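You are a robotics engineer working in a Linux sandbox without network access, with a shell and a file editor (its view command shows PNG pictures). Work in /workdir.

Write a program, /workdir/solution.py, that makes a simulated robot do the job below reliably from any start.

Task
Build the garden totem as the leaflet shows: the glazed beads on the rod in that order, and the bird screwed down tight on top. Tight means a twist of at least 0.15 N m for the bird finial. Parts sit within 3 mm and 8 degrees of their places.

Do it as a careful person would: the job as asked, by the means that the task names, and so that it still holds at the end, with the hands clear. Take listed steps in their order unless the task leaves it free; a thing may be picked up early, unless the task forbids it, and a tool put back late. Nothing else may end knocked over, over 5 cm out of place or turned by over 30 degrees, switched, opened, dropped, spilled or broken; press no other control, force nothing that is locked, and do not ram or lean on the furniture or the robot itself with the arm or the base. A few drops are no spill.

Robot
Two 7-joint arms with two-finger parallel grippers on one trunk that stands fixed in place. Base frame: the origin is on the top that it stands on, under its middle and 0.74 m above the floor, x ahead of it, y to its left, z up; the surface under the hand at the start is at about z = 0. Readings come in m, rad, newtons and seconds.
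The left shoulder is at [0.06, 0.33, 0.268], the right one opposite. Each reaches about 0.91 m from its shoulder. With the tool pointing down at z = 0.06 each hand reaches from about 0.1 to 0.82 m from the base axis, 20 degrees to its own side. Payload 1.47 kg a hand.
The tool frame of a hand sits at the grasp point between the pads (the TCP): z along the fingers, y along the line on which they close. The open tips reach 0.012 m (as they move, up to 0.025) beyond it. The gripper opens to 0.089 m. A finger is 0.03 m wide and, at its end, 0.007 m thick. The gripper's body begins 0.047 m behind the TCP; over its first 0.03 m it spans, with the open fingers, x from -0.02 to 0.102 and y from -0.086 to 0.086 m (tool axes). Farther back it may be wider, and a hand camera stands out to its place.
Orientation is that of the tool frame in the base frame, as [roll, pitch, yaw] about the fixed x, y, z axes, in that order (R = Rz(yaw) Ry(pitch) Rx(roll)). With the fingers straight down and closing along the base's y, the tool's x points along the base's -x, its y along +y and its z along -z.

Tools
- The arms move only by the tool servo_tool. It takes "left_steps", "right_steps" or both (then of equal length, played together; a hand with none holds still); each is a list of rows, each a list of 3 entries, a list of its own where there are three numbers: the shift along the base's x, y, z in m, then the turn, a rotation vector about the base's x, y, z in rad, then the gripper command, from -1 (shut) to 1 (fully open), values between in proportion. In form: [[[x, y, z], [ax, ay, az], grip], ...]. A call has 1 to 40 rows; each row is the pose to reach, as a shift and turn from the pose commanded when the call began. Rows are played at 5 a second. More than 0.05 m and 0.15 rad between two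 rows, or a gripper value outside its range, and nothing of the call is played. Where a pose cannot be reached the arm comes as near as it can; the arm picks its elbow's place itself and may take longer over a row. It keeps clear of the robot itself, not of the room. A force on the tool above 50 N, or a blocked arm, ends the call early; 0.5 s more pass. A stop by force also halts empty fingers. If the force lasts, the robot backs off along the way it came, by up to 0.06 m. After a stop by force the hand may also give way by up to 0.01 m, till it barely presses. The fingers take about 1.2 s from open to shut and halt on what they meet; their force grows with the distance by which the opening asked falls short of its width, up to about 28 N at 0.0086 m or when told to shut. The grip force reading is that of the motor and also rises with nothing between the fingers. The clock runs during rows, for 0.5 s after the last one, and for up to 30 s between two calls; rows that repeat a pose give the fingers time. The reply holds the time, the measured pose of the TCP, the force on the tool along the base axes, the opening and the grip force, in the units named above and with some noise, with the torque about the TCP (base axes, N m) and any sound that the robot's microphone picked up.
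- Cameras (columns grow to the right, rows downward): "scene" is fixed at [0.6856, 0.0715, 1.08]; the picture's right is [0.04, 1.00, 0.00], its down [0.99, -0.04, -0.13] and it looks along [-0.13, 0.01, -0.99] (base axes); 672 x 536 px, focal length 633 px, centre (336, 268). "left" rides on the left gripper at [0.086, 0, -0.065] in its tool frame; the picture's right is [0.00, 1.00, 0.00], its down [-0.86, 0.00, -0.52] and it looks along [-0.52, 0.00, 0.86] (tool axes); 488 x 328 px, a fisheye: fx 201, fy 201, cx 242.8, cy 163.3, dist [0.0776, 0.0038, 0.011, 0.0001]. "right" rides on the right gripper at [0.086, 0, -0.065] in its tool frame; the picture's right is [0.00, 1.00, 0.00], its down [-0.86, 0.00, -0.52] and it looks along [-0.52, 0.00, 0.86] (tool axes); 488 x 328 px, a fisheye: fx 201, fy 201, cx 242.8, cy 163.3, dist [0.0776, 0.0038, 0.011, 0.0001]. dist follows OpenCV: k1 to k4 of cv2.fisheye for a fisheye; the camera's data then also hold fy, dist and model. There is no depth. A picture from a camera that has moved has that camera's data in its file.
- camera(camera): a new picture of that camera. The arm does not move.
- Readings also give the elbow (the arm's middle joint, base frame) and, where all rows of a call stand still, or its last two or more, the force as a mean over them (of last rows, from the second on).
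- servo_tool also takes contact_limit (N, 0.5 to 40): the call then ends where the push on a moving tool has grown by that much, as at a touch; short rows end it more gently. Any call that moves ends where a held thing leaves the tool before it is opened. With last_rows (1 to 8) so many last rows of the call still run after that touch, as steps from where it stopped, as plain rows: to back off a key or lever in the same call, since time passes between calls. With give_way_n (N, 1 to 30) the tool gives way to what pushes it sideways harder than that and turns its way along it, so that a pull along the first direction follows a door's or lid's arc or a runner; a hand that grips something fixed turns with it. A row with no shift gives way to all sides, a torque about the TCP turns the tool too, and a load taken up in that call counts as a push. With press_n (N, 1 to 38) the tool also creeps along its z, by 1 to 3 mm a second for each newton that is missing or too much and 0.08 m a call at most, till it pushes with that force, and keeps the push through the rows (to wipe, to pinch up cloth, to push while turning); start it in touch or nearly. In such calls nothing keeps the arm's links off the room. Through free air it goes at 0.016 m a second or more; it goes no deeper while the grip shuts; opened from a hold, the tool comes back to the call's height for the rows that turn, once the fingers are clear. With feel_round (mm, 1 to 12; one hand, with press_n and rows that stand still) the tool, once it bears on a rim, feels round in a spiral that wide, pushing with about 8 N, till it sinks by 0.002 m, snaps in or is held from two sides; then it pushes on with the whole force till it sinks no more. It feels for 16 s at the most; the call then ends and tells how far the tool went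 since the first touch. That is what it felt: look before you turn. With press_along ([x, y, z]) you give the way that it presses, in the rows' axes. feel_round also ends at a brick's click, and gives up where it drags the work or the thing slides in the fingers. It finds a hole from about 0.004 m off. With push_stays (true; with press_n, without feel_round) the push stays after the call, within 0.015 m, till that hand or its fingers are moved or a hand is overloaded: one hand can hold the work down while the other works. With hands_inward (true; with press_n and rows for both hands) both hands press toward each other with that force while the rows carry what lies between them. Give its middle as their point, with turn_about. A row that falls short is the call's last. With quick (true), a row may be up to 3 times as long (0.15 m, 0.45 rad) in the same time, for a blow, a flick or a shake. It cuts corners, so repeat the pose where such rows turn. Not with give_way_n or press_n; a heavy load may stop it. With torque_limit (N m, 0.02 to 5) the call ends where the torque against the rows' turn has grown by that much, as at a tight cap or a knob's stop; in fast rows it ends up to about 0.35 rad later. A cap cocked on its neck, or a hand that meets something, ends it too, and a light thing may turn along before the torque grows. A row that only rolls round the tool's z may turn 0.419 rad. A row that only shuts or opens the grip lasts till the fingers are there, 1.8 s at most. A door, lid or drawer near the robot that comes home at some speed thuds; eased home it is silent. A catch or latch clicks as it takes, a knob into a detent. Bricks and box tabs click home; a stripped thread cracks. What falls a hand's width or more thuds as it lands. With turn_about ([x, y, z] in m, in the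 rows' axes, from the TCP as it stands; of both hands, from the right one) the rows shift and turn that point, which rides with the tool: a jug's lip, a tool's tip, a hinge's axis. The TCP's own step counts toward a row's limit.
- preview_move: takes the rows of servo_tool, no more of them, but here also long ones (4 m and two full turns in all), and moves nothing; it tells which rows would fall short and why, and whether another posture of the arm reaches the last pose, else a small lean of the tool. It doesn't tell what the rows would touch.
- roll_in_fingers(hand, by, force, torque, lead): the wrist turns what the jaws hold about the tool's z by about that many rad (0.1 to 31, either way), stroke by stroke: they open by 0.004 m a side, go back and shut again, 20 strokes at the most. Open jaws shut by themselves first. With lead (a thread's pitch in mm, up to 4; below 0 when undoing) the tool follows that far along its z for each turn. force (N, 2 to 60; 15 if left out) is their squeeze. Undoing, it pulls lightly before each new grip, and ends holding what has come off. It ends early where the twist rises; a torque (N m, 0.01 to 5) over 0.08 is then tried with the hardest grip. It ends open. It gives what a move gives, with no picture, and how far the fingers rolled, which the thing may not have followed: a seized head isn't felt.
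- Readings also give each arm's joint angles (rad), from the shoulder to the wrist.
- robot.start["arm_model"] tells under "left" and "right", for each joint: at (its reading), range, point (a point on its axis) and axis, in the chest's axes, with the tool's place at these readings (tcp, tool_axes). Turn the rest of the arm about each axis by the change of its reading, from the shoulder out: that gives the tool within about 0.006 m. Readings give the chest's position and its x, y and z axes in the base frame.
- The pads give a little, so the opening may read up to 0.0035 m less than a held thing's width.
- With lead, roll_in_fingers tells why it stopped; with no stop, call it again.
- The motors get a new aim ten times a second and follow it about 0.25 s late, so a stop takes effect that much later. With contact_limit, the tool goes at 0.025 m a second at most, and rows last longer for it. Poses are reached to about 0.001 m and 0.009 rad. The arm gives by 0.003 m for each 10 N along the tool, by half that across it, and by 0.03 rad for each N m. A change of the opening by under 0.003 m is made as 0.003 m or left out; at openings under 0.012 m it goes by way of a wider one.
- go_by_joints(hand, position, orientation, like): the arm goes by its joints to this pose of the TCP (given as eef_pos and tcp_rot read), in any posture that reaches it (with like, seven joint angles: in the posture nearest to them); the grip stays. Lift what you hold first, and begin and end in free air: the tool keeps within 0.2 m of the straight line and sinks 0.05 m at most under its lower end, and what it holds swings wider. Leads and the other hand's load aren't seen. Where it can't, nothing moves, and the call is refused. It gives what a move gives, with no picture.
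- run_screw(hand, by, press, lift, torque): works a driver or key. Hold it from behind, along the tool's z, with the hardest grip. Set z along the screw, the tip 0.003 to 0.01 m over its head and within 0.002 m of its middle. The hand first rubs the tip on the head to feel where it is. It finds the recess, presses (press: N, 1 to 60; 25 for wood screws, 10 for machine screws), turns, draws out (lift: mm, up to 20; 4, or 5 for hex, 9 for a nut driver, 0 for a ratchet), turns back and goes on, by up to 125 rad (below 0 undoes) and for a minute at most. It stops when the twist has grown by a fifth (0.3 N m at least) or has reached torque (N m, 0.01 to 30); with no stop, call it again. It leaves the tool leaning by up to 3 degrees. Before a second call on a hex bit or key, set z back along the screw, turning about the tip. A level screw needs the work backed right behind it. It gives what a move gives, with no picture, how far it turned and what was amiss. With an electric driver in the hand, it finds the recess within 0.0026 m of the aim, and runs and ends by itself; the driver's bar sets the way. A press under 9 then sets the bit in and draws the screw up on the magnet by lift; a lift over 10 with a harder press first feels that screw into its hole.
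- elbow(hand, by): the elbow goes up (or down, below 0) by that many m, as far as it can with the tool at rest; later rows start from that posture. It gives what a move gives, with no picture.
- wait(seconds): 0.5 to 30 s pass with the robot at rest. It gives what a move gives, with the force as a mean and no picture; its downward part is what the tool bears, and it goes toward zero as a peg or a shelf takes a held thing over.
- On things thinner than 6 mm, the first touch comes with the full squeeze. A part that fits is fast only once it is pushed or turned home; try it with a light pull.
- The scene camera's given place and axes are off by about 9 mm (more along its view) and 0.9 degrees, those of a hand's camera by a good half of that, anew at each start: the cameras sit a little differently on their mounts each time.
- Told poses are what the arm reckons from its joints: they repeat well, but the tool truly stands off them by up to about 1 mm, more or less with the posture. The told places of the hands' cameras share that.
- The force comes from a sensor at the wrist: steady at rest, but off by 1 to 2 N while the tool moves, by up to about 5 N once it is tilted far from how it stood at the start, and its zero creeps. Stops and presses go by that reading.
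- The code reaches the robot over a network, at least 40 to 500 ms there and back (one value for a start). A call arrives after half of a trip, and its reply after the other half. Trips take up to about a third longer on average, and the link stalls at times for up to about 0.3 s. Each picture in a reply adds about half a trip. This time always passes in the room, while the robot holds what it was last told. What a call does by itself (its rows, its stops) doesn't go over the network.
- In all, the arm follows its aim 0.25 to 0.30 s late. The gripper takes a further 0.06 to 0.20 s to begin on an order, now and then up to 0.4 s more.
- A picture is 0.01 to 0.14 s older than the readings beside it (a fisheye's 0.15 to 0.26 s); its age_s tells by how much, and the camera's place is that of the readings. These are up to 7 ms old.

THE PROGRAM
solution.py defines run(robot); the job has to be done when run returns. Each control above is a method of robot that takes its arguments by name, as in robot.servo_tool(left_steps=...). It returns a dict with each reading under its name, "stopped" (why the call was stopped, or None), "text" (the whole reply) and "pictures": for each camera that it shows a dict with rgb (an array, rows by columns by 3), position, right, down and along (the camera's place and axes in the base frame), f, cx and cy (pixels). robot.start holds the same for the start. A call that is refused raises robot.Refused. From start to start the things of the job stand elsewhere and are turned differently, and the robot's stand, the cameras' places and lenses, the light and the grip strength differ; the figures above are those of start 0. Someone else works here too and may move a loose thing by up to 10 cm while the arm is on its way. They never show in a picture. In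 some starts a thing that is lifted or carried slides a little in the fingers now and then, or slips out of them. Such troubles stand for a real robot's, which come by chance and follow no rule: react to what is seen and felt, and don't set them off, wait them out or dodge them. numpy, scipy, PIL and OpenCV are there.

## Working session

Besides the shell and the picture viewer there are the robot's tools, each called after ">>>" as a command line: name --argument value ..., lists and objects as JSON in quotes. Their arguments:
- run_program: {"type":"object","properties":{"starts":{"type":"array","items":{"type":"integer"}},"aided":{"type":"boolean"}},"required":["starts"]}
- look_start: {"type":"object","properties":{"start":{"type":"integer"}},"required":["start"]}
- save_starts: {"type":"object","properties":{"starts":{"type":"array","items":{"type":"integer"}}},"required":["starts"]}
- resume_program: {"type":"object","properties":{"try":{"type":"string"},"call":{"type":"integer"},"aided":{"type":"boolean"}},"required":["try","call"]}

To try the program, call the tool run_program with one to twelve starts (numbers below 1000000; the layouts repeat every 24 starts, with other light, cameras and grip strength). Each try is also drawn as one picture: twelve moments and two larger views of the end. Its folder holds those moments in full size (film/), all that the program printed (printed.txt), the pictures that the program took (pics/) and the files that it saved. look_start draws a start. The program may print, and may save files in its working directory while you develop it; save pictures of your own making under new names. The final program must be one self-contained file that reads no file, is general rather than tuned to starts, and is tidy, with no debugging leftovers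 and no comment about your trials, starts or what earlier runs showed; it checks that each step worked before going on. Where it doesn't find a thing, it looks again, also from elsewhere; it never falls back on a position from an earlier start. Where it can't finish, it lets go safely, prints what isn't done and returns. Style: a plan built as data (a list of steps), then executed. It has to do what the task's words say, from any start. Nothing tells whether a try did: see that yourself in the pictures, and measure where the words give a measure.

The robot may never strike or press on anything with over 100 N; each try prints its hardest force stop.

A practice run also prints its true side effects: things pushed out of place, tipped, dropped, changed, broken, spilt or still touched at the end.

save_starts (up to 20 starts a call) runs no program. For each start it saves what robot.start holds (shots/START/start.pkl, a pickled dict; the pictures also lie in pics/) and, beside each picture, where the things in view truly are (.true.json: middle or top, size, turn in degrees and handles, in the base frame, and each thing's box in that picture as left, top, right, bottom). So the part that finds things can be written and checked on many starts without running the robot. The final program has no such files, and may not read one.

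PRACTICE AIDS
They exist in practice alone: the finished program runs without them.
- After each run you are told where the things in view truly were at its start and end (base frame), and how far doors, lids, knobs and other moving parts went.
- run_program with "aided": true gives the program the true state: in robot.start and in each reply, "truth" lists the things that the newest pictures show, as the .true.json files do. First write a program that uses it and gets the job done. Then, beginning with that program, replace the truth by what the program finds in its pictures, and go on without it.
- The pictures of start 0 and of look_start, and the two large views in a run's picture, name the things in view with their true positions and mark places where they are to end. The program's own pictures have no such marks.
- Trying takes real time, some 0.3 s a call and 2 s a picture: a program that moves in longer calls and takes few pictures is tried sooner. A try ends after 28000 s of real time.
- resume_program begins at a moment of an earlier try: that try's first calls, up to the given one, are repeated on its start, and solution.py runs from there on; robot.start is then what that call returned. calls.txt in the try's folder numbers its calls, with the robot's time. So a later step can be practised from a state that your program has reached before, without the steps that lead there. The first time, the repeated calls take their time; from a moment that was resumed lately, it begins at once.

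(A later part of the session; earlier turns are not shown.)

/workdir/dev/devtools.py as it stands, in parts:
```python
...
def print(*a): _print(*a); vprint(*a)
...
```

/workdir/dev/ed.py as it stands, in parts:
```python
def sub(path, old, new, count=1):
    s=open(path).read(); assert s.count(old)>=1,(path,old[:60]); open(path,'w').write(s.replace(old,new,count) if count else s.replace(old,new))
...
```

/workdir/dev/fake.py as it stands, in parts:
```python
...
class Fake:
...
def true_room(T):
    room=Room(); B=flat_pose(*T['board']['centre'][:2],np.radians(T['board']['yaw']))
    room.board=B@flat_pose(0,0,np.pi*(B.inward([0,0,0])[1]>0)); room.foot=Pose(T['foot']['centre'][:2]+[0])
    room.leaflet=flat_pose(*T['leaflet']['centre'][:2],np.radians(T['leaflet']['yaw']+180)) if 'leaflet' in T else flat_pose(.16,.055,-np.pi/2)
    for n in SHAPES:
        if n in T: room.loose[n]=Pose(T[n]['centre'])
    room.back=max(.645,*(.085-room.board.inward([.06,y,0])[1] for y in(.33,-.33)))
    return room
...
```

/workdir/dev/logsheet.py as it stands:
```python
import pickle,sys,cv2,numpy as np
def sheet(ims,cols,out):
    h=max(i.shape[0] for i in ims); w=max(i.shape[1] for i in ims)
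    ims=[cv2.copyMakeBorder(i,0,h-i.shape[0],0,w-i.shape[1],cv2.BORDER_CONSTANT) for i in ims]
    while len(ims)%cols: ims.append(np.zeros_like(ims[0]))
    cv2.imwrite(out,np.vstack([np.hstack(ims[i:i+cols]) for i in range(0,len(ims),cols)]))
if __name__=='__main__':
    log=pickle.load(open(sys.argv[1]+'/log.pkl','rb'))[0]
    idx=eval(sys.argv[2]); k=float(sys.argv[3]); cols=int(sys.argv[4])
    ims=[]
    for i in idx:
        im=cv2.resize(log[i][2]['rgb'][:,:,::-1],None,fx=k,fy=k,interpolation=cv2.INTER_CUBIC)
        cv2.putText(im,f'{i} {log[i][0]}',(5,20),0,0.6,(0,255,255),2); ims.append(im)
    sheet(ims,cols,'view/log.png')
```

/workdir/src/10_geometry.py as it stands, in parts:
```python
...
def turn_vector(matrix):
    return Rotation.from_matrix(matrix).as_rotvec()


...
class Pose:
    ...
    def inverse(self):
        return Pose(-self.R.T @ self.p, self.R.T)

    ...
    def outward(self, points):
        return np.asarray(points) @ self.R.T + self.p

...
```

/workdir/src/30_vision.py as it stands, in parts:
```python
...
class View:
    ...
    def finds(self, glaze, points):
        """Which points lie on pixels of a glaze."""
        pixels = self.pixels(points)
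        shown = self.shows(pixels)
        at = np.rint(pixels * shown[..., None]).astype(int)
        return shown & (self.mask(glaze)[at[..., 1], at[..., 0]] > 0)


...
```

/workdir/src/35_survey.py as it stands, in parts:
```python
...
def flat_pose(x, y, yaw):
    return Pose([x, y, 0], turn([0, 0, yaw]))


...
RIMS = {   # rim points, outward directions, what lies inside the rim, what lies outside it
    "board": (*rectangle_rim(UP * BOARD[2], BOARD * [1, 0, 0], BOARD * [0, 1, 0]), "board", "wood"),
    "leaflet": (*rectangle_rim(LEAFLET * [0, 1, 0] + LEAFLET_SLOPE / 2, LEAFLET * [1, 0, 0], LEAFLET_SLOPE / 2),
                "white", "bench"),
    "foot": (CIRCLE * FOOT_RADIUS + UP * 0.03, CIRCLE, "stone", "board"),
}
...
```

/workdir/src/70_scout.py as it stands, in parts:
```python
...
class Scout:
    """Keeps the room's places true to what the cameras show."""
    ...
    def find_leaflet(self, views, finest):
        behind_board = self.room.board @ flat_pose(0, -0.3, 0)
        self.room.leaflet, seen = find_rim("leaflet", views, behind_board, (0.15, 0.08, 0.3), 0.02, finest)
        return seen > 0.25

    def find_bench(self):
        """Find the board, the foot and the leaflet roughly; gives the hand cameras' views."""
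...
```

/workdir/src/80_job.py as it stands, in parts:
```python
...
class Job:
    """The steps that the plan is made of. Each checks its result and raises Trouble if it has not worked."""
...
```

```bash
cd /workdir && cat src/80_job.py; cat dev/ed.py dev/mk.sh dev/tail_job.py
```

```text
# ---------------------------------------------------------------- the steps of the job

PITCH, THREAD = 1.25 * MM, 8.5 * MM         # the thread's pitch and length
TIGHT = 0.15                        # N m
# Where the rod is tried for the hole, one place after the other: along the fingers and across them.
TRIALS = np.array([(0, 0), (3, 0), (-3, 0), (0, 2.5), (0, -2.5), (6, 0), (-6, 0),
                   (3, 3), (-3, -3), (3, -3), (-3, 3)]) * MM


class Job:
    """The steps that the plan is made of. Each checks its result and raises Trouble if it has not worked."""

    def __init__(self, robot):
        self.robot, self.room, readings = robot, Room(), dict(robot.start)
        left, right = self.arms = [Arm(robot, name, self.room, readings) for name in ("left", "right")]
        left.other, right.other = right, left
        self.scout = Scout(robot, self.room, self.arms)

    # ---- picking up and putting down

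    def close_on(self, arm, name, grasp):
        """Slide the open fingers round a part and shut them."""
        arm.width, arm.way_out = grasp.width, [arm.pose]
        arm.ease(grasp.tool)
        arm.set_gap(0)
        if abs(arm.gap - grasp.width) > 0.005:
            raise Trouble(f"the fingers did not close on the {name} as expected")
        arm.load, arm.held = name, grasp.held.shifted((grasp.tool.p - arm.pose.p) @ arm.pose.R * [1, 0, 1])

    def take(self, arm, name, grasps):
        """Pick a loose part up by the best of some grasps."""
        costs, postures = arm.best_postures([grasp.way() for grasp in grasps])
        costs[arm.free_room(postures) < 0.005] = np.inf
        grasp = grasps[arm.travel(postures, costs + [grasp.cost for grasp in grasps])]
        arm.set_gap(grasp.width + 2 * SLACK)
        view = arm.view()
        self.scout.note_parts([view])
        fit = Fit(SHAPES[name], grasp.part, [view], [MM, MM, MM, 0, 0, 0], (5, 2.5))
        moved = fit.quality < 0.25 or np.linalg.norm(fit.pose.p - grasp.part.p) > 0.008
        if moved or not clear_grasps(arm, name, [grasp]):
            raise Trouble(f"the {name} or its neighbours do not lie as they did")
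        self.room.loose[name] = grasp.part
        self.close_on(arm, name, grasp)
        arm.withdraw()
        arm.check_hold()

    def take_by_any(self, name, grasps_for):
        """Pick a part up with whichever arm can; gives that arm, or None."""
        for arm in self.scout.arms_for(self.room.loose[name].p):
            try:
                arm.other.park()
                self.take(arm, name, grasps_for(arm))
                return arm
            except OutOfReach:
                continue

    def put_down(self, arm):
        """Stand the held part on a free spot of the board."""
        name = arm.load
        arm.other.park()
        ways, postures, costs = resting_ways(arm, self.room.loose[name])
        above, down = ways[arm.travel(postures, costs)]
        arm.way_out = [above]
        arm.ease(down.shifted(0.03 * UP))
        arm.slide(down.shifted(-0.006 * UP), step=0.002, contact_limit=3)
        self.room.loose[name] = arm.pose @ arm.held
        arm.let_go(above)

    def move_aside(self, name):
        """Bring a part that lies awkwardly to a better place."""
        arm = self.take_by_any(name, lambda arm: clear_grasps(arm, name, all_grasps(name, self.room.loose[name])))
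        if arm is None:
            raise Trouble(f"neither hand can get at the {name}")
        self.put_down(arm)

    def hand_over(self, giver):
        """Pass the bird, held by its socket, to the other hand, which takes it by its body."""
        taker = giver.other
        giver.travel(*meeting_postures(giver))
        ways = taking_ways(giver.pose @ giver.held)
        _, facing, tool = taker.begin(ways, np.where(way_room(taker, ways) > 0.5 * TRAVEL_ROOM, 0, np.inf))
        taker.set_gap(0.05)
        views = [taker.view()]
        taker.slide(facing)
        views.append(taker.view())
        giver.check_hold()
        guesses = [giver.pose @ Pose([0, 0, 0], turn([0, pivot, 0])) @ giver.held for pivot in (0, -0.35, 0.35)]
        fit = max((Fit(SHAPES["bird"], guess, views, [0.005] * 3 + [0.15] * 3, (14, 8, 4, 2.5)) for guess in guesses),
                  key=lambda fit: fit.quality)
        if fit.worst < 0.45:
            raise Trouble("the bird is not to be made out in the fingers")
        grasp = max(body_grasps(fit.pose), key=lambda grasp: grasp.tool.R[:, 0] @ tool.R[:, 0])
        taker.slide(grasp.tool.backed(0.08))
        self.close_on(taker, "bird", grasp)
        taker.way_out = []
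        giver.let_go(giver.pose.backed(0.12))
        taker.check_hold()
        giver.park()

    def fetch(self, name):
        """Get a part into a hand so that it can go on the rod; gives the arm."""
        for _ in range(4):
            pose = self.scout.locate(name)
            arm = self.take_by_any(name, lambda arm: useful_grasps(arm, name, pose))
            if arm is None:
                self.move_aside(name)
            elif name != "bird" or pose.tilt <= STANDING:
                return arm
            else:
                self.hand_over(arm)
                if reaches_rod(arm.other):
                    return arm.other
                self.put_down(arm.other)
        raise Trouble(f"there is no grasp of the {name} that suits the rod")

    # ---- at the rod

    def face_rod(self, arm):
        """Bring the held part near the rod and see where the foot stands; gives the way onto the rod."""
        way = arm.begin(*rod_ways(arm, arm.load, arm.held, arm.width))
        if self.scout.sight_foot(arm.view()):
            return way
        self.scout.seek_foot(arm)
        return arm.begin(*rod_ways(arm, arm.load, arm.held, arm.width))

    def set_on_rod(self, arm, depth):
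        """Get the rod at least `depth` deep into the held part's hole; gives the wrench in free air.

        Touches on both sides of the hole tell the level of the rod's top. Where the rod then meets the hole's rim,
        it pushes the part toward the middle, and the hand follows.
        """
        name, way = arm.load, self.face_rod(arm)
        hover = Pose(over_rod(self.room, name), way[1].R @ arm.held.R) @ arm.held.inverse()
        across, expected, touches = hover.R[:, 1], hover.p[2] - HOVER, []
        arm.way_out = [hover, way[0]]
        arm.ease(hover)
        idle = arm.wrench
        for aside in (0.008, -0.008):
            arm.step_over(hover.shifted(aside * across), max(touches, default=expected + 0.005) + 0.005)
            if arm.feel_down(expected - 0.008, idle, MM, 3):
                touches.append(arm.pose.p[2])
            arm.check_hold()
        if not touches:
            raise Trouble(f"the {name} does not meet the rod")
        top = max(touches)
        arm.held = arm.held.shifted((expected - top) * UP @ hover.R)
        for along, aside in TRIALS:
            arm.step_over(hover.shifted(along * np.cross(UP, across) + aside * across), top + 0.003)
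            for _ in range(5):
                arm.feel_down(top - depth - 0.003, idle, MM, 3)
                arm.check_hold()
                if arm.pose.p[2] < top - depth:
                    return idle
                if arm.pose.p[2] > top - 1.5 * MM and not arm.side_push(idle).any():
                    break
        raise Trouble(f"the {name} does not go onto the rod")

    def lower(self, arm, idle):
        """Slide the held bead down the rod to its seat and let it go."""
        name = arm.load
        seated = self.room.seat(name)[2] - (arm.pose.R @ arm.held.p)[2]
        for _ in range(int((arm.pose.p[2] - seated) / 0.02) + 12):
            if arm.holds and arm.pose.p[2] > seated + 0.002:
                arm.feel_down(max(arm.pose.p[2] - 0.02, seated - MM), idle, 0.005, 6, righting=True)
        if arm.holds and arm.pose.p[2] > seated + 0.01:
            raise Trouble(f"the {name} sticks on the rod")
        self.room.stack.append(name)
        arm.let_go(arm.pose.backed(0.08))

    def confirm(self, name, views=()):
        """The pose of a part on the rod. It counts as being there till it has been seen somewhere else."""
        scout = self.scout
        fit = views and scout.on_rod(name, views) or scout.see_on_rod(name)
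        if not fit:
            scout.seek_foot(scout.arms_for(self.room.foot.p)[0])
            fit = scout.see_on_rod(name)
        if not fit:
            scout.locate(name)
            self.room.stack.remove(name)
            raise Trouble(f"the {name} is not on the rod")
        self.room.loose.pop(name, None)
        return fit.pose

    def grip_on_rod(self, bird):
        """Bring a hand's open fingers round the bird where it sits, in line with the rod; gives the arm."""
        seat = self.room.seat("bird")
        place = seat + np.clip(bird.p[2] - seat[2], 0, THREAD) * UP
        grasps = body_grasps(Pose(place, swing(bird.axis, UP) @ bird.R))
        for arm in self.scout.arms_for(seat):
            with suppress(OutOfReach):
                arm.other.park()
                above, tool = arm.begin([grasp.way() for grasp in grasps])
                arm.set_gap(OPEN)
                arm.width, arm.way_out = OPEN, [above]
                arm.ease(tool)
                return arm
        raise Trouble("neither hand can get at the bird on the rod")

    def run_down(self, arm):
        """Turn the bird on, stroke by stroke, till the twist rises; the fingers are left shut on it.

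        The hand sinks with the thread. The bird draws it toward the rod's axis, and the next grip is taken there.
        """
        lowest = body_grasps(Pose(self.room.seat("bird")))[0].tool.p[2]
        place = arm.pose.p
        place[2] = np.clip(place[2], lowest, lowest + THREAD)
        for _ in range(22):
            arm.set_gap(OPEN)
            wrist = arm.chain.wrist_sense * arm.q[6]
            back = np.pi * np.floor((wrist + 2.6) / np.pi)
            arm.roll(-back)
            arm.step_over(Pose(place, swing(arm.pose.axis, -UP) @ arm.pose.R), place[2])
            arm.set_gap(0)
            if abs(arm.gap - BODY_WIDTH) > 0.006:
                raise Trouble("the fingers did not close on the bird as expected")
            gripped, angle = arm.pose.p, min(np.pi, 1.6 - wrist + back)
            sink = min(place[2] - lowest, PITCH * angle / (2 * np.pi))
            if arm.roll(angle, sink + 0.5 * MM, torque_limit=0.1):
                return
            place = np.r_[(gripped + arm.pose.p)[:2] / 2, place[2] - sink]
        raise Trouble("the bird turns without coming to a stop")

    def tighten(self, arm):
        """Run the bird down and pull it up to twice the twist that counts as tight.

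        For the last part the hand presses down on the totem, so that the foot does not turn along.
        """
        arm.set_gap(OPEN)
        idle, twist = arm.wrench, 0.0
        self.run_down(arm)
        for _ in range(20):
            arm.roll(0.05, press_n=15, push_stays=True)
            twist = max(twist, (arm.wrench - idle)[1, 2])
            if twist > 2 * TIGHT:
                break
        arm.roll(0.0, press_n=2)
        arm.withdraw()
        if twist < 1.3 * TIGHT:
            raise Trouble(f"the bird takes a twist of only {twist:.2f} N m")

    # ---- the steps

    def survey(self):
        self.scout.find_bench()
        self.scout.survey()

    def thread(self, name):
        views = []
        if name not in self.room.stack:
            arm = self.fetch(name)
            self.lower(arm, self.set_on_rod(arm, 0.005))
            views = [arm.view()]
        self.confirm(name, views)

    def screw_on_bird(self):
        if "bird" in self.room.stack:
            arm = self.grip_on_rod(self.confirm("bird"))
        else:
            arm = self.fetch("bird")
            idle = self.set_on_rod(arm, 0.0032)
            for _ in range(2):
                arm.feel_down(arm.pose.p[2] - 0.003, idle, MM, 6)
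            self.room.stack.append("bird")
            arm.load, arm.width, arm.way_out = None, OPEN, [arm.pose.backed(0.075)]
        self.tighten(arm)
        if self.confirm("bird").p[2] > self.room.seat("bird")[2] + 0.003:
            raise Trouble("the bird sits too high")

    def clear_hands(self):
        for arm in self.arms:
            arm.park()

    def tidy(self):
        """Bring both hands into free air and empty them. A part that has fallen is sought under the hand."""
        for arm in self.arms:
            if arm.load:
                arm.rest(6)
            if arm.load and not arm.holds:
                below = (arm.pose @ arm.held).p * [1, 1, 0]
                self.room.loose[arm.load] = Pose(below + 0.027 * UP)
                if np.linalg.norm(below - self.room.foot.p) < 0.015:
                    self.room.stack.append(arm.load)
                arm.load = None
            arm.withdraw()
        for arm in self.arms:
            if arm.load:
                self.put_down(arm)


# ---------------------------------------------------------------- the plan

BEADS = ["drum", "disc", "ball", "fluted", "cone", "barrel"]        # as the leaflet shows them, from the foot up
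ATTEMPTS = 10


def build_plan(job):
    """The job as a list of steps: what each is for, its action and the action's arguments."""
    return ([("find the foot and the parts", job.survey)]
            + [(f"put the {name} bead on the rod", job.thread, name) for name in BEADS]
            + [("screw the bird down tight", job.screw_on_bird), ("take the hands away", job.clear_hands)])


def carry_out(job, purpose, action, *arguments):
    """Try a step till it has worked; tells whether it has."""
    for _ in range(ATTEMPTS):
        try:
            job.tidy()
            action(*arguments)
            return True
        except (Trouble, job.robot.Refused) as trouble:
            print(f"Trouble in the step '{purpose}': {trouble}")
    return False


def run(robot):
    job = Job(robot)
    plan = build_plan(job)
    while plan and carry_out(job, *plan[0]):
        plan.pop(0)
    if plan and job.room.foot:
        carry_out(job, *plan[-1])
    for purpose, *_ in plan[:-1] or plan:
        print(f"Not done: {purpose}")
    if not plan:
        print("The totem is built and the bird is tight.")
def sub(path, old, new, count=1):
    s=open(path).read(); assert s.count(old)>=1,(path,old[:60]); open(path,'w').write(s.replace(old,new,count) if count else s.replace(old,new))
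def between(path,a,b,new):
    s=open(path).read(); i=s.index(a); j=s.index(b,i) if b else len(s); open(path,'w').write(s[:i]+new+s[j:])
GEO,TH,V,SV,P,RM,CH,A,S,G,J=['/workdir/src/%s.py'%n for n in '10_geometry 20_things 30_vision 35_survey 37_parts 40_room 50_chain 60_arm 70_scout 75_grasps 80_job'.split()]
#!/bin/bash
# mk.sh tail...: build solution.py from src plus dev tails
cd /workdir; cat src/*.py "$@" > solution.py; python3 -m py_compile solution.py
_run=run
def wrap(cls,name,after,tag=None):
    f=getattr(cls,name)
    def g(s,*a,**k):
        spy=s.robot
        if tag: old=spy.tag; spy.tag=tag(*a); vprint('>>',spy.tag,'t=%.0f'%spy.last['t'],'call',spy.n)
        pre=after(s,spy,a,None,True) if after else None
        try: r=f(s,*a,**k)
        finally:
            if tag: spy.tag=old
        if after: after(s,spy,a,r,False)
        return r
    setattr(cls,name,g)
def mm(v): return (np.asarray(v)*1e3).round(1)
def terr(spy,n,p): return mm(p-spy.truth[n]['centre']) if n in spy.truth else None
_fits=[]
_Fit=Fit
class Fit(_Fit):
    def __init__(s,*a,**k): _Fit.__init__(s,*a,**k); _fits.append(s); del _fits[:-3]
def a_foot(s,spy,a,r,pre):
    if not pre: vprint('## foot',r,a[0].camera.name,'q %.2f'%_fits[-1].quality,'err',terr(spy,'foot',_fits[-1].pose.p+.12*UP),'kept',terr(spy,'foot',s.room.foot.p+.12*UP))
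wrap(Scout,'sight_foot',a_foot)
def a_loc(s,spy,a,r,pre):
    if not pre: vprint('## locate',a[0],r.p,'err',terr(spy,a[0],r.p),'tilt %.0f'%np.degrees(r.tilt),spy.truth.get(a[0],{}).get('tilt'))
wrap(Scout,'locate',a_loc,lambda n:'locate '+n)
def a_rod(s,spy,a,r,pre):
    if not pre: vprint('## on_rod',a[0],len(a[1]),r and ('q %.2f'%r.quality,mm(r.pose.p-s.room.seat(a[0])),'true',terr(spy,a[0],s.room.seat(a[0]))))
wrap(Scout,'on_rod',a_rod)
def a_close(s,spy,a,r,pre):
    arm,n,g=a
    if pre: vprint('## grasp',n,arm.name,np.round(g.family,2) if not isinstance(g.family,tuple) or not isinstance(g.family[0],str) else g.family,'cost %.1f'%g.cost,'prefit q %.2f'%max(f.quality for f in _fits[-(3 if spy.tag.startswith('hand') else 1):]),terr(spy,n,g.part.p))
    else: vprint('## gap',n,mm(arm.gap-g.width),'miss',mm(arm.pose.p-g.tool.p))
wrap(Job,'close_on',a_close)
def a_survey(s,spy,a,r,pre):
    if not pre: vprint('## survey foot',[terr(spy,'foot',x.camera.foot.p+.12*UP) for x in s.arms])
wrap(Job,'survey',a_survey,lambda:'cal')
def a_set(s,spy,a,r,pre):
    if pre: s._n=spy.n
    else: vprint('## entered',a[0].load,'calls',spy.n-s._n,'off',mm((a[0].pose@a[0].held).p-s.room.foot.p)[:2])
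wrap(Job,'set_on_rod',a_set)
for n in('take','put_down','hand_over','set_on_rod','lower','tighten','grip_on_rod','run_down'):
    wrap(Job,n,None,lambda *a,n=n:n+' '+str(getattr(a[0],'load',None) or (a[1] if len(a)>1 else '')))
def a_seek(s,spy,a,r,pre):
    if not pre: vprint('## seek q %.2f'%_fits[-1].quality,terr(spy,'foot',s.room.foot.p+.12*UP))
wrap(Scout,'seek_foot',a_seek,lambda a:'seek')
wrap(Job,'confirm',None,lambda n,*a:'confirm '+n)
_call=Arm.call
def call(s,tool,**k):
    r=_call(s,tool,**k); spy=s.robot
    if s.load and s.load in spy.truth and spy.fresh:
        P=s.pose@s.held; e=mm((spy.truth[s.load]['centre']-P.p)@s.pose.R); t=(spy.truth[s.load].get('tilt') or 0)-np.degrees(P.tilt)
        if np.linalg.norm(np.r_[e,t/2]-getattr(s,'_e',0))>2.2: vprint('## slid',s.load,spy.tag,'call',spy.n,e,'tilt %.0f'%t); s._e=np.r_[e,t/2]
    if not s.load: s._e=0
    return r
Arm.call=call
_fd=Arm.feel_down
def feel_down(s,*a,**k):
    r=_fd(s,*a,**k)
    if s.load=='bird': vprint('## peck z %.1f'%(s.pose.p[2]*1e3),bool(r))
    return r
Arm.feel_down=feel_down
_roll=Arm.roll
def roll(s,a,*k,**kk):
    r=_roll(s,a,*k,**kk); T=s.robot.truth
    if a>0: vprint('## roll %.2f'%a,[(T[n]['centre'],T[n]['yaw'],T[n]['tilt']) for n in('foot','bird')],s.robot.fresh,s.pose.p,s.wrench.ravel().round(2).tolist())
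    return r
Arm.roll=roll
def run(robot):
    spy=Spy(robot)
    try: _run(spy)
    finally:
        print('t',spy.last['t'],'calls',spy.n,'pics',len(spy.log),'cpu %.0f'%time.process_time()); spy.save()
```

```bash
cd /workdir && cat dev/t_rough.py dev/t_sh.py dev/t_job.py dev/exp_sh.py dev/devtools.py
```

```text
import sys; exec(open('dev/lib.py').read()); exec(open('dev/fake.py').read())
from multiprocessing import Pool
def cases():
    for s in range(40):
        if s!=2: yield (s,*shot(s))
    for f in sorted(glob.glob('runs/02[3-9]*/log.pkl')+glob.glob('runs/0[3-9]*/log.pkl')):
        log,T,calls,S=pickle.load(open(f,'rb')); TT={}
        if len(log)<3 or 'arm_model' not in S or len(S.get('left_eef_pos',[]))!=3 or S['t']>0: continue
        for e in log[::-1]: TT.update(e[4])
        yield f.split('/')[1],dict(S,pictures={e[1]:e[2] for e in log[:3]}),TT
def one(c):
    tag,S,T=c
    if 'leaflet' not in T or 'board' not in T: return tag,None
    true=true_room(T); job=Job(Fake(S)); seen=[]
    global find_rim
    old=find_rim
    def fr(*a):
        r=old(*a); seen.append(r[1]); return r
    find_rim=fr
    try: job.scout.find_bench()
    except Exception as e: return f'{tag} ERR {e!r} {np.round(seen,2)}',None
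    finally: find_rim=old
    out=[]
    for n in('board','leaflet','foot'):
        d=getattr(true,n).inverse()@getattr(job.room,n); out+=[*(d.p[:2]*1e3),np.degrees(turn_vector(d.R)[2])]
    return tag,out+[seen[0],seen[-1],seen[1]]
if __name__=='__main__':
    with Pool(2) as p: R=list(p.imap(one,cases()))
    print([t for t,o in R if o is None]); tags=[t for t,o in R if o]; E=np.array([o for t,o in R if o])
    print(len(E)); print('rms',np.sqrt((E**2).mean(0))); print('max',np.abs(E).max(0)); print('min seen',E[:,9:].min(0),'mean',E.mean(0))
    for k in np.argsort(-np.abs(E[:,3:5]).max(1))[:6]: print(tags[k],E[k])
import sys; exec(open('dev/lib.py').read()); exec(open('dev/fake.py').read())
from multiprocessing import Pool
def cases():
    for s in range(40):
        if s!=2: yield (s,*shot(s))
    for f in sorted(glob.glob('runs/02[3-9]*/log.pkl')+glob.glob('runs/0[3-9]*/log.pkl')):
        log,T,calls,S=pickle.load(open(f,'rb')); TT={}
        if len(log)<3 or 'arm_model' not in S: continue
        for k in range(3): TT.update(log[k][4])
        yield f.split('/')[1],dict(S,pictures={e[1]:e[2] for e in log[:3]}),TT
def one(c):
    tag,S,T=c
    if 'leaflet' not in T or 'board' not in T: return f'{tag} no leaflet'
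    true=true_room(T); r,A=fake_arms(S,true); true.leaflet_doubt=0
    r2=Fake(S); job=Job(r2)
    try: job.scout.find_bench()
    except Exception as e: return f'{tag} ERR {e}'
    d=true.leaflet.inverse()@job.room.leaflet
    out=f'{tag} err {d.p[:2]*1e3} {np.degrees(turn_vector(d.R)[2]):.1f}'
    for a,b in zip(A,job.arms):
        turns=np.linspace(-3,3,121); q=np.tile(a.q,(121,1)); q[:,0]=turns
        g=true.leaflet_gap(a.balls(q)[2][:,0])-LINK_BALLS[0,4]
        g0=true.leaflet_gap(a.balls(a.q[None])[2][:,0])[0]-LINK_BALLS[0,4]
        lo,hi=b.turret_range(); inside=(turns>=lo)&(turns<=hi)
        if g.min()<0.02: out+=f' | {a.name} J1 {a.q[0]:.2f} g0 {g0*1e3:.0f} min {g.min()*1e3:.0f} at {turns[g.argmin()]:.2f} range {lo:.2f}..{hi:.2f} in range {g[inside].min(initial=1)*1e3:.0f}'
    return out
if __name__=='__main__':
    with Pool(os.cpu_count()) as p:
        for o in p.imap(one,cases()): print(o)
# planner test: the whole job on the kinematic fake, vision replaced by the truth
exec(open('/workdir/dev/lib.py').read()); exec(open('/workdir/dev/fake.py').read())
class V:
    def __init__(s,a): s.pose=a.pose@Pose(EYE)
    def __bool__(s): return True
Arm.view=lambda a:V(a)
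def true_pose(n,t,room,sign=1):
    p=np.array(t['centre']); tilt=np.radians(t['tilt']); Z=turn([0,0,np.radians(t['yaw'])])
    if t['tilt']>60: return Pose(p,Z@turn([sign*tilt,0,0]))
    l=room.board.inward(p); k=np.argmax(np.abs(l[:2])-BOARD[:2]); out=room.board.R[:,k]*np.sign(l[k])
    return Pose(p,turn(unit(np.cross(UP,out))*tilt))
class FF:
    def __init__(s,shape,pose,*a,**k): s.pose=pose; s.quality=s.worst=1
Fit=FF
Scout.note_parts=lambda s,v:None
Scout.sight_foot=lambda s,v:True
def locate(s,n):
    vs=[]
    for k in range(2):
        v=s.look_by_any(s.room.loose[n].p,.19,.85,vs)
        if v is None: raise Trouble('no look')
        vs.append(v)
    return s.room.loose[n]
Scout.locate=locate
Scout.on_rod=lambda s,n,v:FF(0,Pose(s.room.seat(n),turn([0,0,rng.uniform(0,6)])))
def survey(s):
    for a in s.arms:
        if a.pose.p[2]<.3: a.shift((.3-a.pose.p[2])*UP)
    for a in sorted(s.arms,key=lambda a:np.linalg.norm(a.pose.p-s.room.foot.p)): a.park()
    s.room.leaflet_doubt=.01
Job.survey=survey
out=[]
_close=Job.close_on
def close_on(s,arm,name,g):
    ground,others=arm.hand_room(g.tool.p[None],g.tool.R[None],[g.width,g.width+2*SLACK],name)
    f=g.family; out.append('%s:%s%s c%.1f g%.0f o%.0f'%(name[:4],arm.name[0],('%d'%round(np.degrees(f[1])) if name!='bird' and not isinstance(f[0],str) else str(f)[:22] if isinstance(f,tuple) and isinstance(f[0],str) else ''),g.cost,ground[0]*1e3,min(others[0]*1e3,99)))
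    _close(s,arm,name,g)
Job.close_on=close_on
_set=Arm.set_gap
def set_gap(a,g):
    _set(a,g)
    if g==0: a.robot.rd[a.name+'_finger_gap']=a.readings[a.name+'_finger_gap']=a.robot.hold[a.name]=a.width if a.width<OPEN else BODY_WIDTH
    else: a.robot.hold.pop(a.name,None)
Arm.set_gap=set_gap
_st=Fake.servo_tool
def st(s,**k):
    r=_st(s,**k); h='left' if 'left_steps' in k else 'right'
    if h in s.hold: r[h+'_finger_gap']=s.rd[h+'_finger_gap']=s.hold[h]
    if 'torque_limit' in k or (k.get('contact_limit')==4): r['stopped']='x'
    return r
Fake.servo_tool=st
def roll(a,angle,sink=0,**k):
    q=a.q; q[6]+=a.chain.wrist_sense*angle; a.robot.setq(a.name,q); a.readings.update(a.robot.rd); a.robot.rd[a.name+'_ft_torque']=[0,0,1]; return bool(k)
Arm.roll=roll
def set_on_rod(s,arm,depth):
    way=s.face_rod(arm); arm.way_out=[way[1],way[0]]; arm.slide(way[1],way[1].shifted(-(HOVER+depth)*UP)); return arm.wrench
Job.set_on_rod=set_on_rod
_pd=Job.put_down
def pd(s,a): n=a.load; _pd(s,a); P=s.room.loose[n]; P.p[2]+=.006; out.append('DOWN tilt%d'%np.degrees(P.tilt))
Job.put_down=pd
ATTEMPTS=2
def one(s,sign=1,mess=None,only=None):
    global rng
    rng=np.random.default_rng(s); S,T=shot(s); r=Fake(S); r.hold={}; job=Job(r); room=job.room; room.__dict__.update(true_room(T).__dict__)
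    for n in room.loose: room.loose[n]=true_pose(n,T[n],room,sign)
    if mess: mess(room)
    out.clear(); t=time.time()
    for k,step in enumerate(build_plan(job)):
        if only and 0<k<7 and step[2] not in only: room.stack.append(step[2]); del room.loose[step[2]]; continue
        if only and k==7 and 'bird' not in only: break
        if not carry_out(job,*step): out.append('FAILED '+step[0]); break
    print(s,sign,' | '.join(out),'legs',r.legs,'t %.0f'%(time.time()-t),flush=True)
if __name__=='__main__':
    for s in eval(sys.argv[1]): one(s,int(sys.argv[2]) if len(sys.argv)>2 else 1)
def run(robot):
    spy=Spy(robot); job=Job(spy); a=job.arms[0]
    def show(tag):
        spy.camera(camera='scene'); print(tag,a.q.round(2),spy.truth['leaflet']['centre'],spy.truth['leaflet']['yaw'],spy.truth['leaflet']['tilt'],'leant' in spy.calls[-2][3]['text'])
    a.rest(); show('start')
    a.shift((0.3-a.pose.p[2])*UP); show('lift')
    q0=a.q; q1=np.array([0.68,0.31,-1.98,1.57,0.56,1.93,2.23])
    for s in (.1,.2,.3,.45,.6,.8,1):
        a.go(q0+s*(q1-q0)); show(s)
    spy.save()


import pickle, time
TRUE_NAMES={'ribbed drum bead':'drum','disc bead':'disc','ball bead':'ball','fluted bead':'fluted','cone bead':'cone','barrel bead':'barrel','lozenge bead':'lozenge','bird finial':'bird','totem foot':'foot','totem ware board':'board','garden totem leaflet':'leaflet'}
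_LOG=open('log.txt','w'); _print=print
def vprint(*a): _print(*a,file=_LOG,flush=True)
def print(*a): _print(*a); vprint(*a)
np.set_printoptions(precision=4,suppress=True,linewidth=170)
class Spy:
    "wraps the robot, logs everything"
    def __init__(s,robot,verbose=True):
        s.r=robot; s.start=robot.start; s.Refused=robot.Refused; s.log=[]; s.truth={}; s.last=dict(robot.start); s.tag=''; s.n=0; s.verbose=verbose; s.calls=[]
        s.note(robot.start)
    def note(s,rep):
        s.fresh=bool(rep.get('truth'))
        for t in rep.get('truth') or []: s.truth[TRUE_NAMES.get(t['name'],t['name'])]=t
        s.last.update({k:v for k,v in rep.items() if k not in('pictures','truth','arm_model')})
        for c,p in rep.get('pictures',{}).items():
            s.log.append((s.tag,c,p,{k:v for k,v in s.last.items() if k not in('pictures','truth','arm_model')},dict(s.truth)))
            if s.verbose: vprint(f'   [{s.n}] pic {len(s.log)-1} {c} {s.tag}')
    def __getattr__(s,name):
        f=getattr(s.r,name)
        def g(**k):
            s.n+=1
            try: rep=f(**k)
            except s.r.Refused as e:
                vprint(f'## [{s.n}] {name} REFUSED {e}',k.get('like') and np.round(k['like'],2)); s.n-=1; raise
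            s.note(rep)
            h=k.get('hand') or ('left' if 'left_steps' in k else 'right' if 'right_steps' in k else None)
            s.calls.append((s.n,name,k,{a:b for a,b in rep.items() if a not in('pictures','truth')}))
            if h and s.verbose and h+'_eef_pos' in rep:
                extra=[l for l in rep['text'].split('\n') if not l.startswith(('t:','left_','right_','chest','left joints','right joints'))]
                vprint(f"   [{s.n}] {name[:5]} {h[0]} t={rep['t']} p={rep[h+'_eef_pos']} F={rep[h+'_contact_force']} T={rep[h+'_ft_torque']} gap={rep[h+'_finger_gap']} g={rep[h+'_grip_force']}",
                      np.round(rep[h+'_joint angles'],2) if name=='go_by_joints' else '', ('dq=%.2f'%np.abs(np.array(rep[h+'_joint angles'])-k['like']).max()) if 'like' in k else '', ' | '.join(extra))
            return rep
        return g
    def save(s):
        for e in s.log: e[2]['rgb']=np.asarray(e[2]['rgb'])
        pickle.dump((s.log,s.truth,s.calls,{k:v for k,v in s.start.items() if k!='pictures'}),open('log.pkl','wb'))
def true_room(T,room=None):
    room=room or Room()
    Z=lambda d:turn([0,0,np.radians(d)])
    room.board=Pose(T['board']['centre'][:2]+[0],Z(T['board']['yaw']))
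    room.foot=Pose(T['foot']['centre'][:2]+[0])
    room.leaflet=Pose(T['leaflet']['centre'][:2]+[0],Z(T['leaflet']['yaw']+180))
    for n in SHAPES:
        if n in T: room.loose[n]=Pose(T[n]['centre'])
    return room
def dev_arms(spy,room):
    rd=dict(spy.start); A={h:Arm(spy,h,room,rd) for h in('left','right')}
    A['left'].other=A['right']; A['right'].other=A['left']; return A
```

```bash
cd /workdir && cat dev/t_first.py; cat dev/lib.py | head -40; OMP_NUM_THREADS=1 python dev/t_first.py 028_start179; diff /tmp/sv_neg.py src/35_survey.py
```

```text
import sys; exec(open('dev/lib.py').read()); exec(open('dev/fake.py').read())
ims=[]
for run in sys.argv[1:]:
    log,T,calls,S=pickle.load(open(f'/workdir/runs/{run}/log.pkl','rb'))
    S=dict(S,pictures={e[1]:e[2] for e in log[:3]}); TT=dict(T); [TT.update(e[4]) for e in log[::-1]]
    true=true_room(TT); job=Job(Fake(S)); job.scout.find_bench(); room=job.room
    for n in('board','leaflet','foot'):
        d=getattr(true,n).inverse()@getattr(room,n); print(run,n,d.p[:2]*1e3,'%.1f'%np.degrees(turn_vector(d.R)[2]))
    print('back',room.back,true.back,[ (S[h+'_eef_pos'],np.round(S[h+'_joint angles'],2)) for h in('left','right')])
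    last=None
    for i,e in enumerate(log):
        if 'leaflet' in e[4] and e[4]['leaflet']!=last: last=e[4]['leaflet']; print('  pic',i,e[0],last['centre'],last['yaw'])
    row=[]
    for e in log[:3]:
        v=View(e[2],cam()); im=v.rgb[:,:,::-1].copy(); im[v.masks["white"]]=im[v.masks["white"]]*[1,.8,.5]; im[v.masks["bench"]]=im[v.masks["bench"]]*[.6,1,.6]
        for n in('board','leaflet'):
            for q in v.pixels(getattr(room,n).outward(RIMS[n][0])): cv2.circle(im,tuple(np.round(q).astype(int).tolist()),2,(255,0,255),-1)
        row.append(cv2.resize(im,(int(im.shape[1]*400/im.shape[0]),400)))
    ims.append(np.hstack(row))
cv2.imwrite('view/cmp.png',np.vstack(ims))
import glob,pickle,json,os,sys,time
sys.path.insert(0,'/workdir/dev')
exec(''.join(open(f).read() for f in sorted(glob.glob('/workdir/src/*.py'))))
from logsheet import sheet
np.set_printoptions(precision=2,suppress=True,linewidth=170)
TRUE_NAMES={'ribbed drum bead':'drum','disc bead':'disc','ball bead':'ball','fluted bead':'fluted','cone bead':'cone','barrel bead':'barrel','lozenge bead':'lozenge','bird finial':'bird','totem foot':'foot','totem ware board':'board','garden totem leaflet':'leaflet'}
def draw(view,shape,pose,edges=None,size=300,r=None):
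    rays,_,_=outline(view,shape,pose,1.5); px=view.pixels_of_rays(rays); c=(px.min(0)+px.max(0))/2
    r=r or max(np.ptp(px,axis=0).max()*0.65,20); k=size/(2*r)
    M=np.array([[k,0,size/2-k*c[0]],[0,k,size/2-k*c[1]]])
    im=cv2.warpAffine(view.rgb[:,:,::-1],M,(size,size),flags=cv2.INTER_CUBIC)
    for p in (px-c)*k+size/2: cv2.circle(im,tuple(np.round(p).astype(int).tolist()),0,(255,255,255),1)
    return im
def cam(mount=None):
    c=Camera(None,''); c.mount=mount or c.mount; return c
def shot(s):
    S=pickle.load(open(f'/workdir/shots/{s}/start.pkl','rb')); T={}
    for c in('left','right','scene'):
        for t in json.load(open(f'/workdir/shots/{s}/pics/000_{c}.true.json'))['things']: T[TRUE_NAMES[t['name']]]=t
    return S,T
028_start179 board [ 0.12 -2.29] 0.9
028_start179 leaflet [74.15  1.1 ] -0.8
028_start179 foot [ 3.75 -5.42] 0.0
back 0.645 0.645 [([0.3836, 0.2594, 0.3177], array([ 1.41, -0.86, -0.79,  2.22, -0.57,  1.6 , -2.33])), ([0.3826, -0.0851, 0.3313], array([ 0.8 , -0.25, -0.13,  2.01, -0.03,  1.39, -2.46]))]
  pic 0  [0.185, 0.015, 0.133] 87.0
39,43c39,41
<         offset = max(0.8 * step, finest)
<         outside, inside, deep = (middles + (rim + out * outward) @ turns.transpose(0, 2, 1)
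<                                  for out in (offset, -offset, -offset - 0.025))
<         score = sum((view.finds(inner, inside) & view.finds(outer, outside)).mean(1) - view.finds(outer, deep).mean(1)
<                     for view in views)
---
>         inside, outside = (middles + (rim + side * max(0.8 * step, finest) * outward) @ turns.transpose(0, 2, 1)
>                            for side in (-1, 1))
>         score = sum((view.finds(inner, inside) & view.finds(outer, outside)).mean(1) for view in views)
45c43
<         near = (np.abs(places - best) <= 2.1 * steps).all(1) & (score >= score.max() - 0.05 * abs(score.max()))
---
>         near = (np.abs(places - best) <= 2.1 * steps).all(1) & (score >= 0.95 * score.max())
```

View /workdir/view/cmp.png

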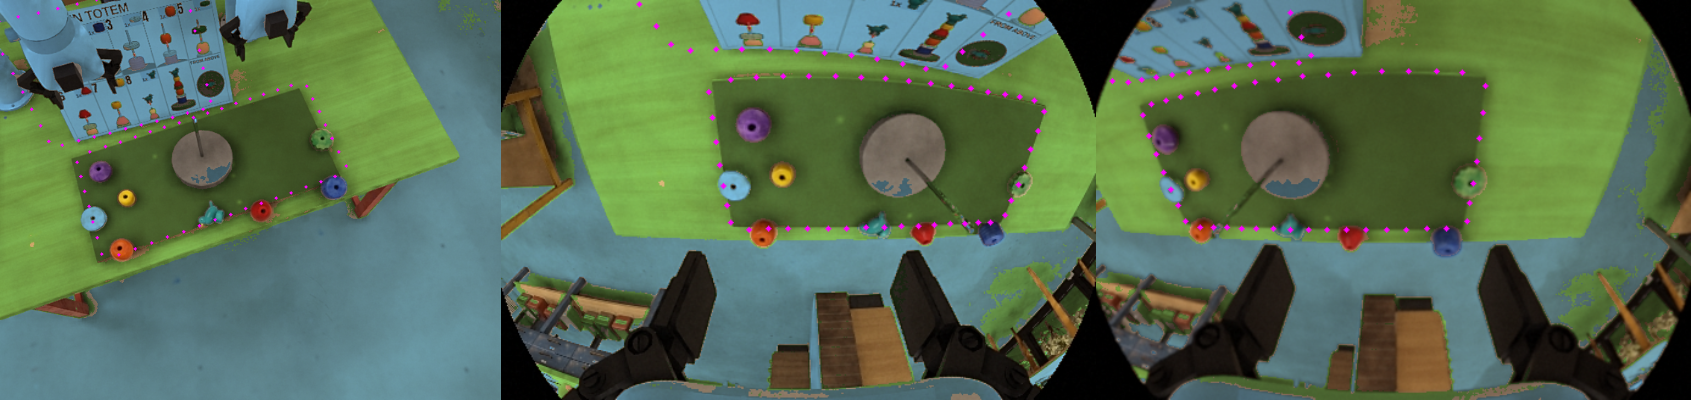

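```bash
cd /workdir && cp src/35_survey.py /tmp/sv_cur.py && export OMP_NUM_THREADS=1 && 
echo neg; cp /tmp/sv_neg.py src/35_survey.py; time python dev/t_rough.py
echo wood; sed 's/"white", "bench")/"white", "wood")/' /tmp/sv_cur.py > src/35_survey.py; python dev/t_rough.py; cp /tmp/sv_cur.py src/35_survey.py
```

```text
neg
[0]
81
rms [5.35 4.21 0.46 6.12 7.59 2.36 5.2  6.08 0.   1.73 1.03 2.56]
max [13.5  13.32  1.21 20.09 50.97 18.73 18.24 13.82  0.    2.39  1.62  3.  ]
min seen [0.98 0.26 1.33] mean [-2.28 -0.31 -0.01 -0.26  0.2   0.57 -1.67 -0.6   0.    1.7   0.98  2.53]
025_start142 [ -2.69  -7.46   0.36  20.09 -50.97  18.73  -5.83  -5.8    0.     1.52   0.26   2.62]
028_start187 [ -0.94  -3.75   0.     0.27 -25.39   6.28  -5.27  -4.46   0.     1.5    0.41   2.25]
025_start138 [-3.73  0.3   0.49 16.73  2.2  -0.56  1.34  1.84  0.    1.57  0.68  2.42]
024_start96 [-2.27 13.32 -0.24  0.06 13.29  0.12  4.56  1.14  0.    1.27  0.71  1.42]
18 [  4.92   2.25   0.74  11.81  -0.81  -0.31   4.34 -12.94   0.     1.27   0.65   1.75]
24 [ 0.61  6.74  0.21 11.77  4.59  0.03  8.33 -5.65  0.    1.8   0.65  2.79]
wood
[0]
81
rms [ 5.27  4.21  0.43 11.66  5.47  0.9   5.05  6.18  0.    1.74  1.02  2.57]
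max [11.39 13.24  1.58 72.92 16.57  2.44 17.65 13.95  0.    2.39  1.56  3.  ]
min seen [0.98 0.38 1.38] mean [-2.23 -0.42 -0.06 -1.21  2.23  0.14 -1.58 -0.77  0.    1.72  0.97  2.55]
028_start179 [ 0.12 -2.29  0.85 72.92  2.71 -0.24  3.75 -5.42  0.    1.93  0.71  2.96]
028_start174 [ -3.89  -6.06  -0.35 -59.3   -1.8   -0.07  -8.71  -1.96   0.     2.36   0.82   3.  ]
025_start142 [  3.37  -7.5   -0.24   0.85 -16.57   2.44  -6.1   -5.72   0.     1.5    0.38   2.58]
024_start96 [-2.29 13.24 -0.24  6.71 13.07  0.8   4.21  1.87  0.    1.27  0.59  1.5 ]
024_start82 [ -2.3   -1.35   0.36 -12.78   7.93  -0.61   1.67  -0.96   0.     1.57   0.97   2.17]
6 [-10.67  -1.17   0.24 -12.49  -0.58  -0.85  -1.2    2.67   0.     2.16   0.68   2.96]
real	1m31.489s
user	2m49.333s
sys	0m6.799s
```

```bash
cd /workdir && cat > /tmp/t1.py <<'E'
import sys; exec(open('dev/lib.py').read()); exec(open('dev/fake.py').read())
for run in sys.argv[1:]:
    log,T,calls,S=pickle.load(open(f'/workdir/runs/{run}/log.pkl','rb'))
    S=dict(S,pictures={e[1]:e[2] for e in log[:3]}); TT=dict(T); [TT.update(e[4]) for e in log[::-1]]
    true=true_room(TT); job=Job(Fake(S))
    keep=[]
    _f=Scout.find_leaflet
    def f(s,views,finest): keep[:]=views; return _f(s,views,finest)
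    Scout.find_leaflet=f
    job.scout.find_bench(); Scout.find_leaflet=_f; room=job.room
    print(run,(room.board.inverse()@true.leaflet).p, np.degrees(turn_vector((room.board.inverse()@true.leaflet).R)))
    rim,outw,inner,outer=RIMS['leaflet']
    for off in(.016,.012):
      for dx in(-.075,-.05,-.02,-.01,0,.01,.02,.05,.075):
        P=true.leaflet@flat_pose(dx,0,0)
        a,b=P.outward(rim-off*outw),P.outward(rim+off*outw)
        print(off,dx,[ '%.2f/%.2f/%.2f'%((v.finds(inner,a)&v.finds(outer,b)).mean(),v.finds(outer,a).mean(),v.finds(inner,b).mean()) for v in keep], '%.2f'%sum((v.finds(inner,a)&v.finds(outer,b)).mean() for v in keep))
E
python /tmp/t1.py 028_start179 025_start142 028_start174
```

```text
028_start179 [ 0.07 -0.27  0.  ] [ 0.    0.   -3.85]
0.016 -0.075 ['0.15/0.18/0.00', '0.24/0.09/0.03', '0.18/0.12/0.00'] 0.56
0.016 -0.05 ['0.24/0.09/0.03', '0.21/0.12/0.00', '0.18/0.15/0.06'] 0.62
0.016 -0.02 ['0.18/0.12/0.09', '0.21/0.18/0.00', '0.24/0.03/0.06'] 0.62
0.016 -0.01 ['0.35/0.00/0.03', '0.24/0.09/0.00', '0.29/0.06/0.00'] 0.88
0.016 0 ['0.38/0.06/0.06', '0.29/0.00/0.00', '0.29/0.06/0.00'] 0.97
0.016 0.01 ['0.38/0.06/0.03', '0.32/0.03/0.00', '0.24/0.06/0.06'] 0.94
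0.016 0.02 ['0.21/0.09/0.18', '0.18/0.12/0.09', '0.18/0.09/0.09'] 0.56
0.016 0.05 ['0.15/0.21/0.09', '0.24/0.00/0.06', '0.15/0.12/0.06'] 0.53
0.016 0.075 ['0.26/0.15/0.12', '0.15/0.09/0.06', '0.18/0.15/0.06'] 0.59
0.012 -0.075 ['0.21/0.15/0.00', '0.24/0.15/0.03', '0.21/0.18/0.00'] 0.65
0.012 -0.05 ['0.26/0.09/0.03', '0.26/0.06/0.00', '0.21/0.09/0.00'] 0.74
0.012 -0.02 ['0.26/0.15/0.09', '0.26/0.09/0.00', '0.18/0.09/0.06'] 0.71
0.012 -0.01 ['0.41/0.00/0.03', '0.29/0.03/0.00', '0.38/0.00/0.00'] 1.09
0.012 0 ['0.47/0.00/0.03', '0.32/0.00/0.00', '0.35/0.03/0.00'] 1.15
0.012 0.01 ['0.26/0.18/0.21', '0.29/0.03/0.03', '0.24/0.06/0.06'] 0.79
0.012 0.02 ['0.32/0.15/0.18', '0.24/0.06/0.09', '0.21/0.09/0.06'] 0.76
0.012 0.05 ['0.21/0.24/0.09', '0.24/0.00/0.06', '0.18/0.15/0.06'] 0.62
0.012 0.075 ['0.24/0.15/0.15', '0.21/0.03/0.06', '0.21/0.12/0.06'] 0.65
025_start142 [ 0.08 -0.28  0.  ] [ 0.    0.   -1.76]
0.016 -0.075 ['0.03/0.06/0.12', '0.00/0.35/0.00', '0.00/0.06/0.00'] 0.03
0.016 -0.05 ['0.09/0.06/0.12', '0.03/0.29/0.00', '0.00/0.00/0.00'] 0.12
0.016 -0.02 ['0.03/0.12/0.21', '0.03/0.24/0.03', '0.00/0.00/0.00'] 0.06
0.016 -0.01 ['0.21/0.21/0.09', '0.00/0.24/0.03', '0.00/0.00/0.00'] 0.21
0.016 0 ['0.29/0.00/0.03', '0.00/0.24/0.03', '0.00/0.00/0.00'] 0.29
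0.016 0.01 ['0.26/0.03/0.03', '0.00/0.26/0.06', '0.00/0.00/0.00'] 0.26
0.016 0.02 ['0.26/0.06/0.00', '0.00/0.24/0.06', '0.00/0.00/0.00'] 0.26
0.016 0.05 ['0.06/0.21/0.18', '0.00/0.21/0.00', '0.00/0.00/0.00'] 0.06
0.016 0.075 ['0.09/0.21/0.12', '0.03/0.21/0.03', '0.00/0.00/0.00'] 0.12
0.012 -0.075 ['0.03/0.06/0.12', '0.00/0.32/0.00', '0.00/0.06/0.00'] 0.03
0.012 -0.05 ['0.09/0.12/0.12', '0.00/0.32/0.00', '0.00/0.00/0.00'] 0.09
0.012 -0.02 ['0.03/0.09/0.18', '0.00/0.24/0.03', '0.00/0.00/0.00'] 0.03
0.012 -0.01 ['0.12/0.06/0.21', '0.00/0.24/0.06', '0.00/0.00/0.00'] 0.12
0.012 0 ['0.29/0.00/0.03', '0.00/0.26/0.06', '0.00/0.00/0.00'] 0.29
0.012 0.01 ['0.21/0.00/0.03', '0.00/0.24/0.06', '0.00/0.00/0.00'] 0.21
0.012 0.02 ['0.12/0.12/0.18', '0.00/0.24/0.03', '0.00/0.00/0.00'] 0.12
0.012 0.05 ['0.06/0.15/0.18', '0.00/0.24/0.00', '0.00/0.00/0.00'] 0.06
0.012 0.075 ['0.06/0.21/0.18', '0.03/0.18/0.03', '0.00/0.00/0.00'] 0.09
028_start174 [-0.   -0.28  0.  ] [ 0.    0.   -2.65]
0.016 -0.075 ['0.29/0.06/0.00', '0.24/0.03/0.00', '0.24/0.06/0.06'] 0.76
0.016 -0.05 ['0.26/0.12/0.00', '0.24/0.00/0.00', '0.26/0.06/0.06'] 0.76
0.016 -0.02 ['0.32/0.03/0.00', '0.26/0.03/0.00', '0.26/0.09/0.06'] 0.85
0.016 -0.01 ['0.29/0.00/0.00', '0.24/0.00/0.00', '0.38/0.00/0.00'] 0.91
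0.016 0 ['0.35/0.00/0.00', '0.26/0.00/0.00', '0.41/0.00/0.00'] 1.03
0.016 0.01 ['0.35/0.00/0.03', '0.26/0.00/0.00', '0.38/0.03/0.00'] 1.00
0.016 0.02 ['0.24/0.06/0.06', '0.24/0.00/0.03', '0.29/0.09/0.06'] 0.76
0.016 0.05 ['0.29/0.12/0.12', '0.21/0.00/0.03', '0.26/0.12/0.03'] 0.76
0.016 0.075 ['0.21/0.15/0.15', '0.18/0.00/0.03', '0.26/0.12/0.03'] 0.65
0.012 -0.075 ['0.26/0.15/0.00', '0.03/0.24/0.00', '0.03/0.26/0.06'] 0.32
0.012 -0.05 ['0.24/0.21/0.00', '0.03/0.26/0.00', '0.00/0.32/0.06'] 0.26
0.012 -0.02 ['0.32/0.18/0.00', '0.12/0.18/0.00', '0.03/0.32/0.06'] 0.47
0.012 -0.01 ['0.24/0.15/0.00', '0.09/0.21/0.00', '0.00/0.32/0.06'] 0.32
0.012 0 ['0.35/0.12/0.00', '0.15/0.09/0.00', '0.12/0.29/0.00'] 0.62
0.012 0.01 ['0.29/0.12/0.06', '0.09/0.15/0.03', '0.15/0.24/0.00'] 0.53
0.012 0.02 ['0.29/0.18/0.06', '0.09/0.15/0.03', '0.00/0.35/0.06'] 0.38
0.012 0.05 ['0.29/0.24/0.09', '0.06/0.15/0.03', '0.03/0.32/0.03'] 0.38
0.012 0.075 ['0.18/0.24/0.18', '0.09/0.12/0.03', '0.00/0.35/0.03'] 0.26
```

```bash
cd /workdir && export OMP_NUM_THREADS=1 && python - <<'E'
exec(open('dev/ed.py').read())
sub(S,'behind_board, (0.15, 0.08, 0.3), 0.02, finest)','behind_board, (0.15, 0.08, 0.25), 0.01, finest)')
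E
time python dev/t_rough.py
```

```text
[0]
81
rms [5.27 4.21 0.43 5.49 4.73 0.74 5.05 6.18 0.   1.74 1.16 2.57]
max [11.39 13.24  1.58 13.34 14.71  2.21 17.65 13.95  0.    2.39  1.68  3.  ]
min seen [0.98 0.47 1.38] mean [-2.23 -0.42 -0.06 -1.6   1.44  0.26 -1.58 -0.77  0.    1.72  1.12  2.55]
025_start142 [  3.37  -7.5   -0.24   3.65 -14.71   1.76  -6.1   -5.72   0.     1.5    0.47   2.58]
025_start131 [ -9.83  -4.9    0.24 -13.34  -0.31  -0.85  -5.28  12.79   0.     2.05   0.97   2.96]
024_start96 [-2.29 13.24 -0.24  0.71 13.2  -0.02  4.21  1.87  0.    1.27  0.79  1.5 ]
025_start122 [-11.33   4.45  -0.45 -13.11   3.91   0.78 -12.81   5.54   0.     1.7    1.62   2.67]
024_start82 [ -2.3   -1.35   0.36 -12.78   7.93  -0.61   1.67  -0.96   0.     1.57   1.09   2.17]
6 [-10.67  -1.17   0.24 -12.5    0.14  -0.85  -1.2    2.67   0.     2.16   0.79   2.96]
real	1m12.013s
user	2m14.328s
sys	0m5.605s
```

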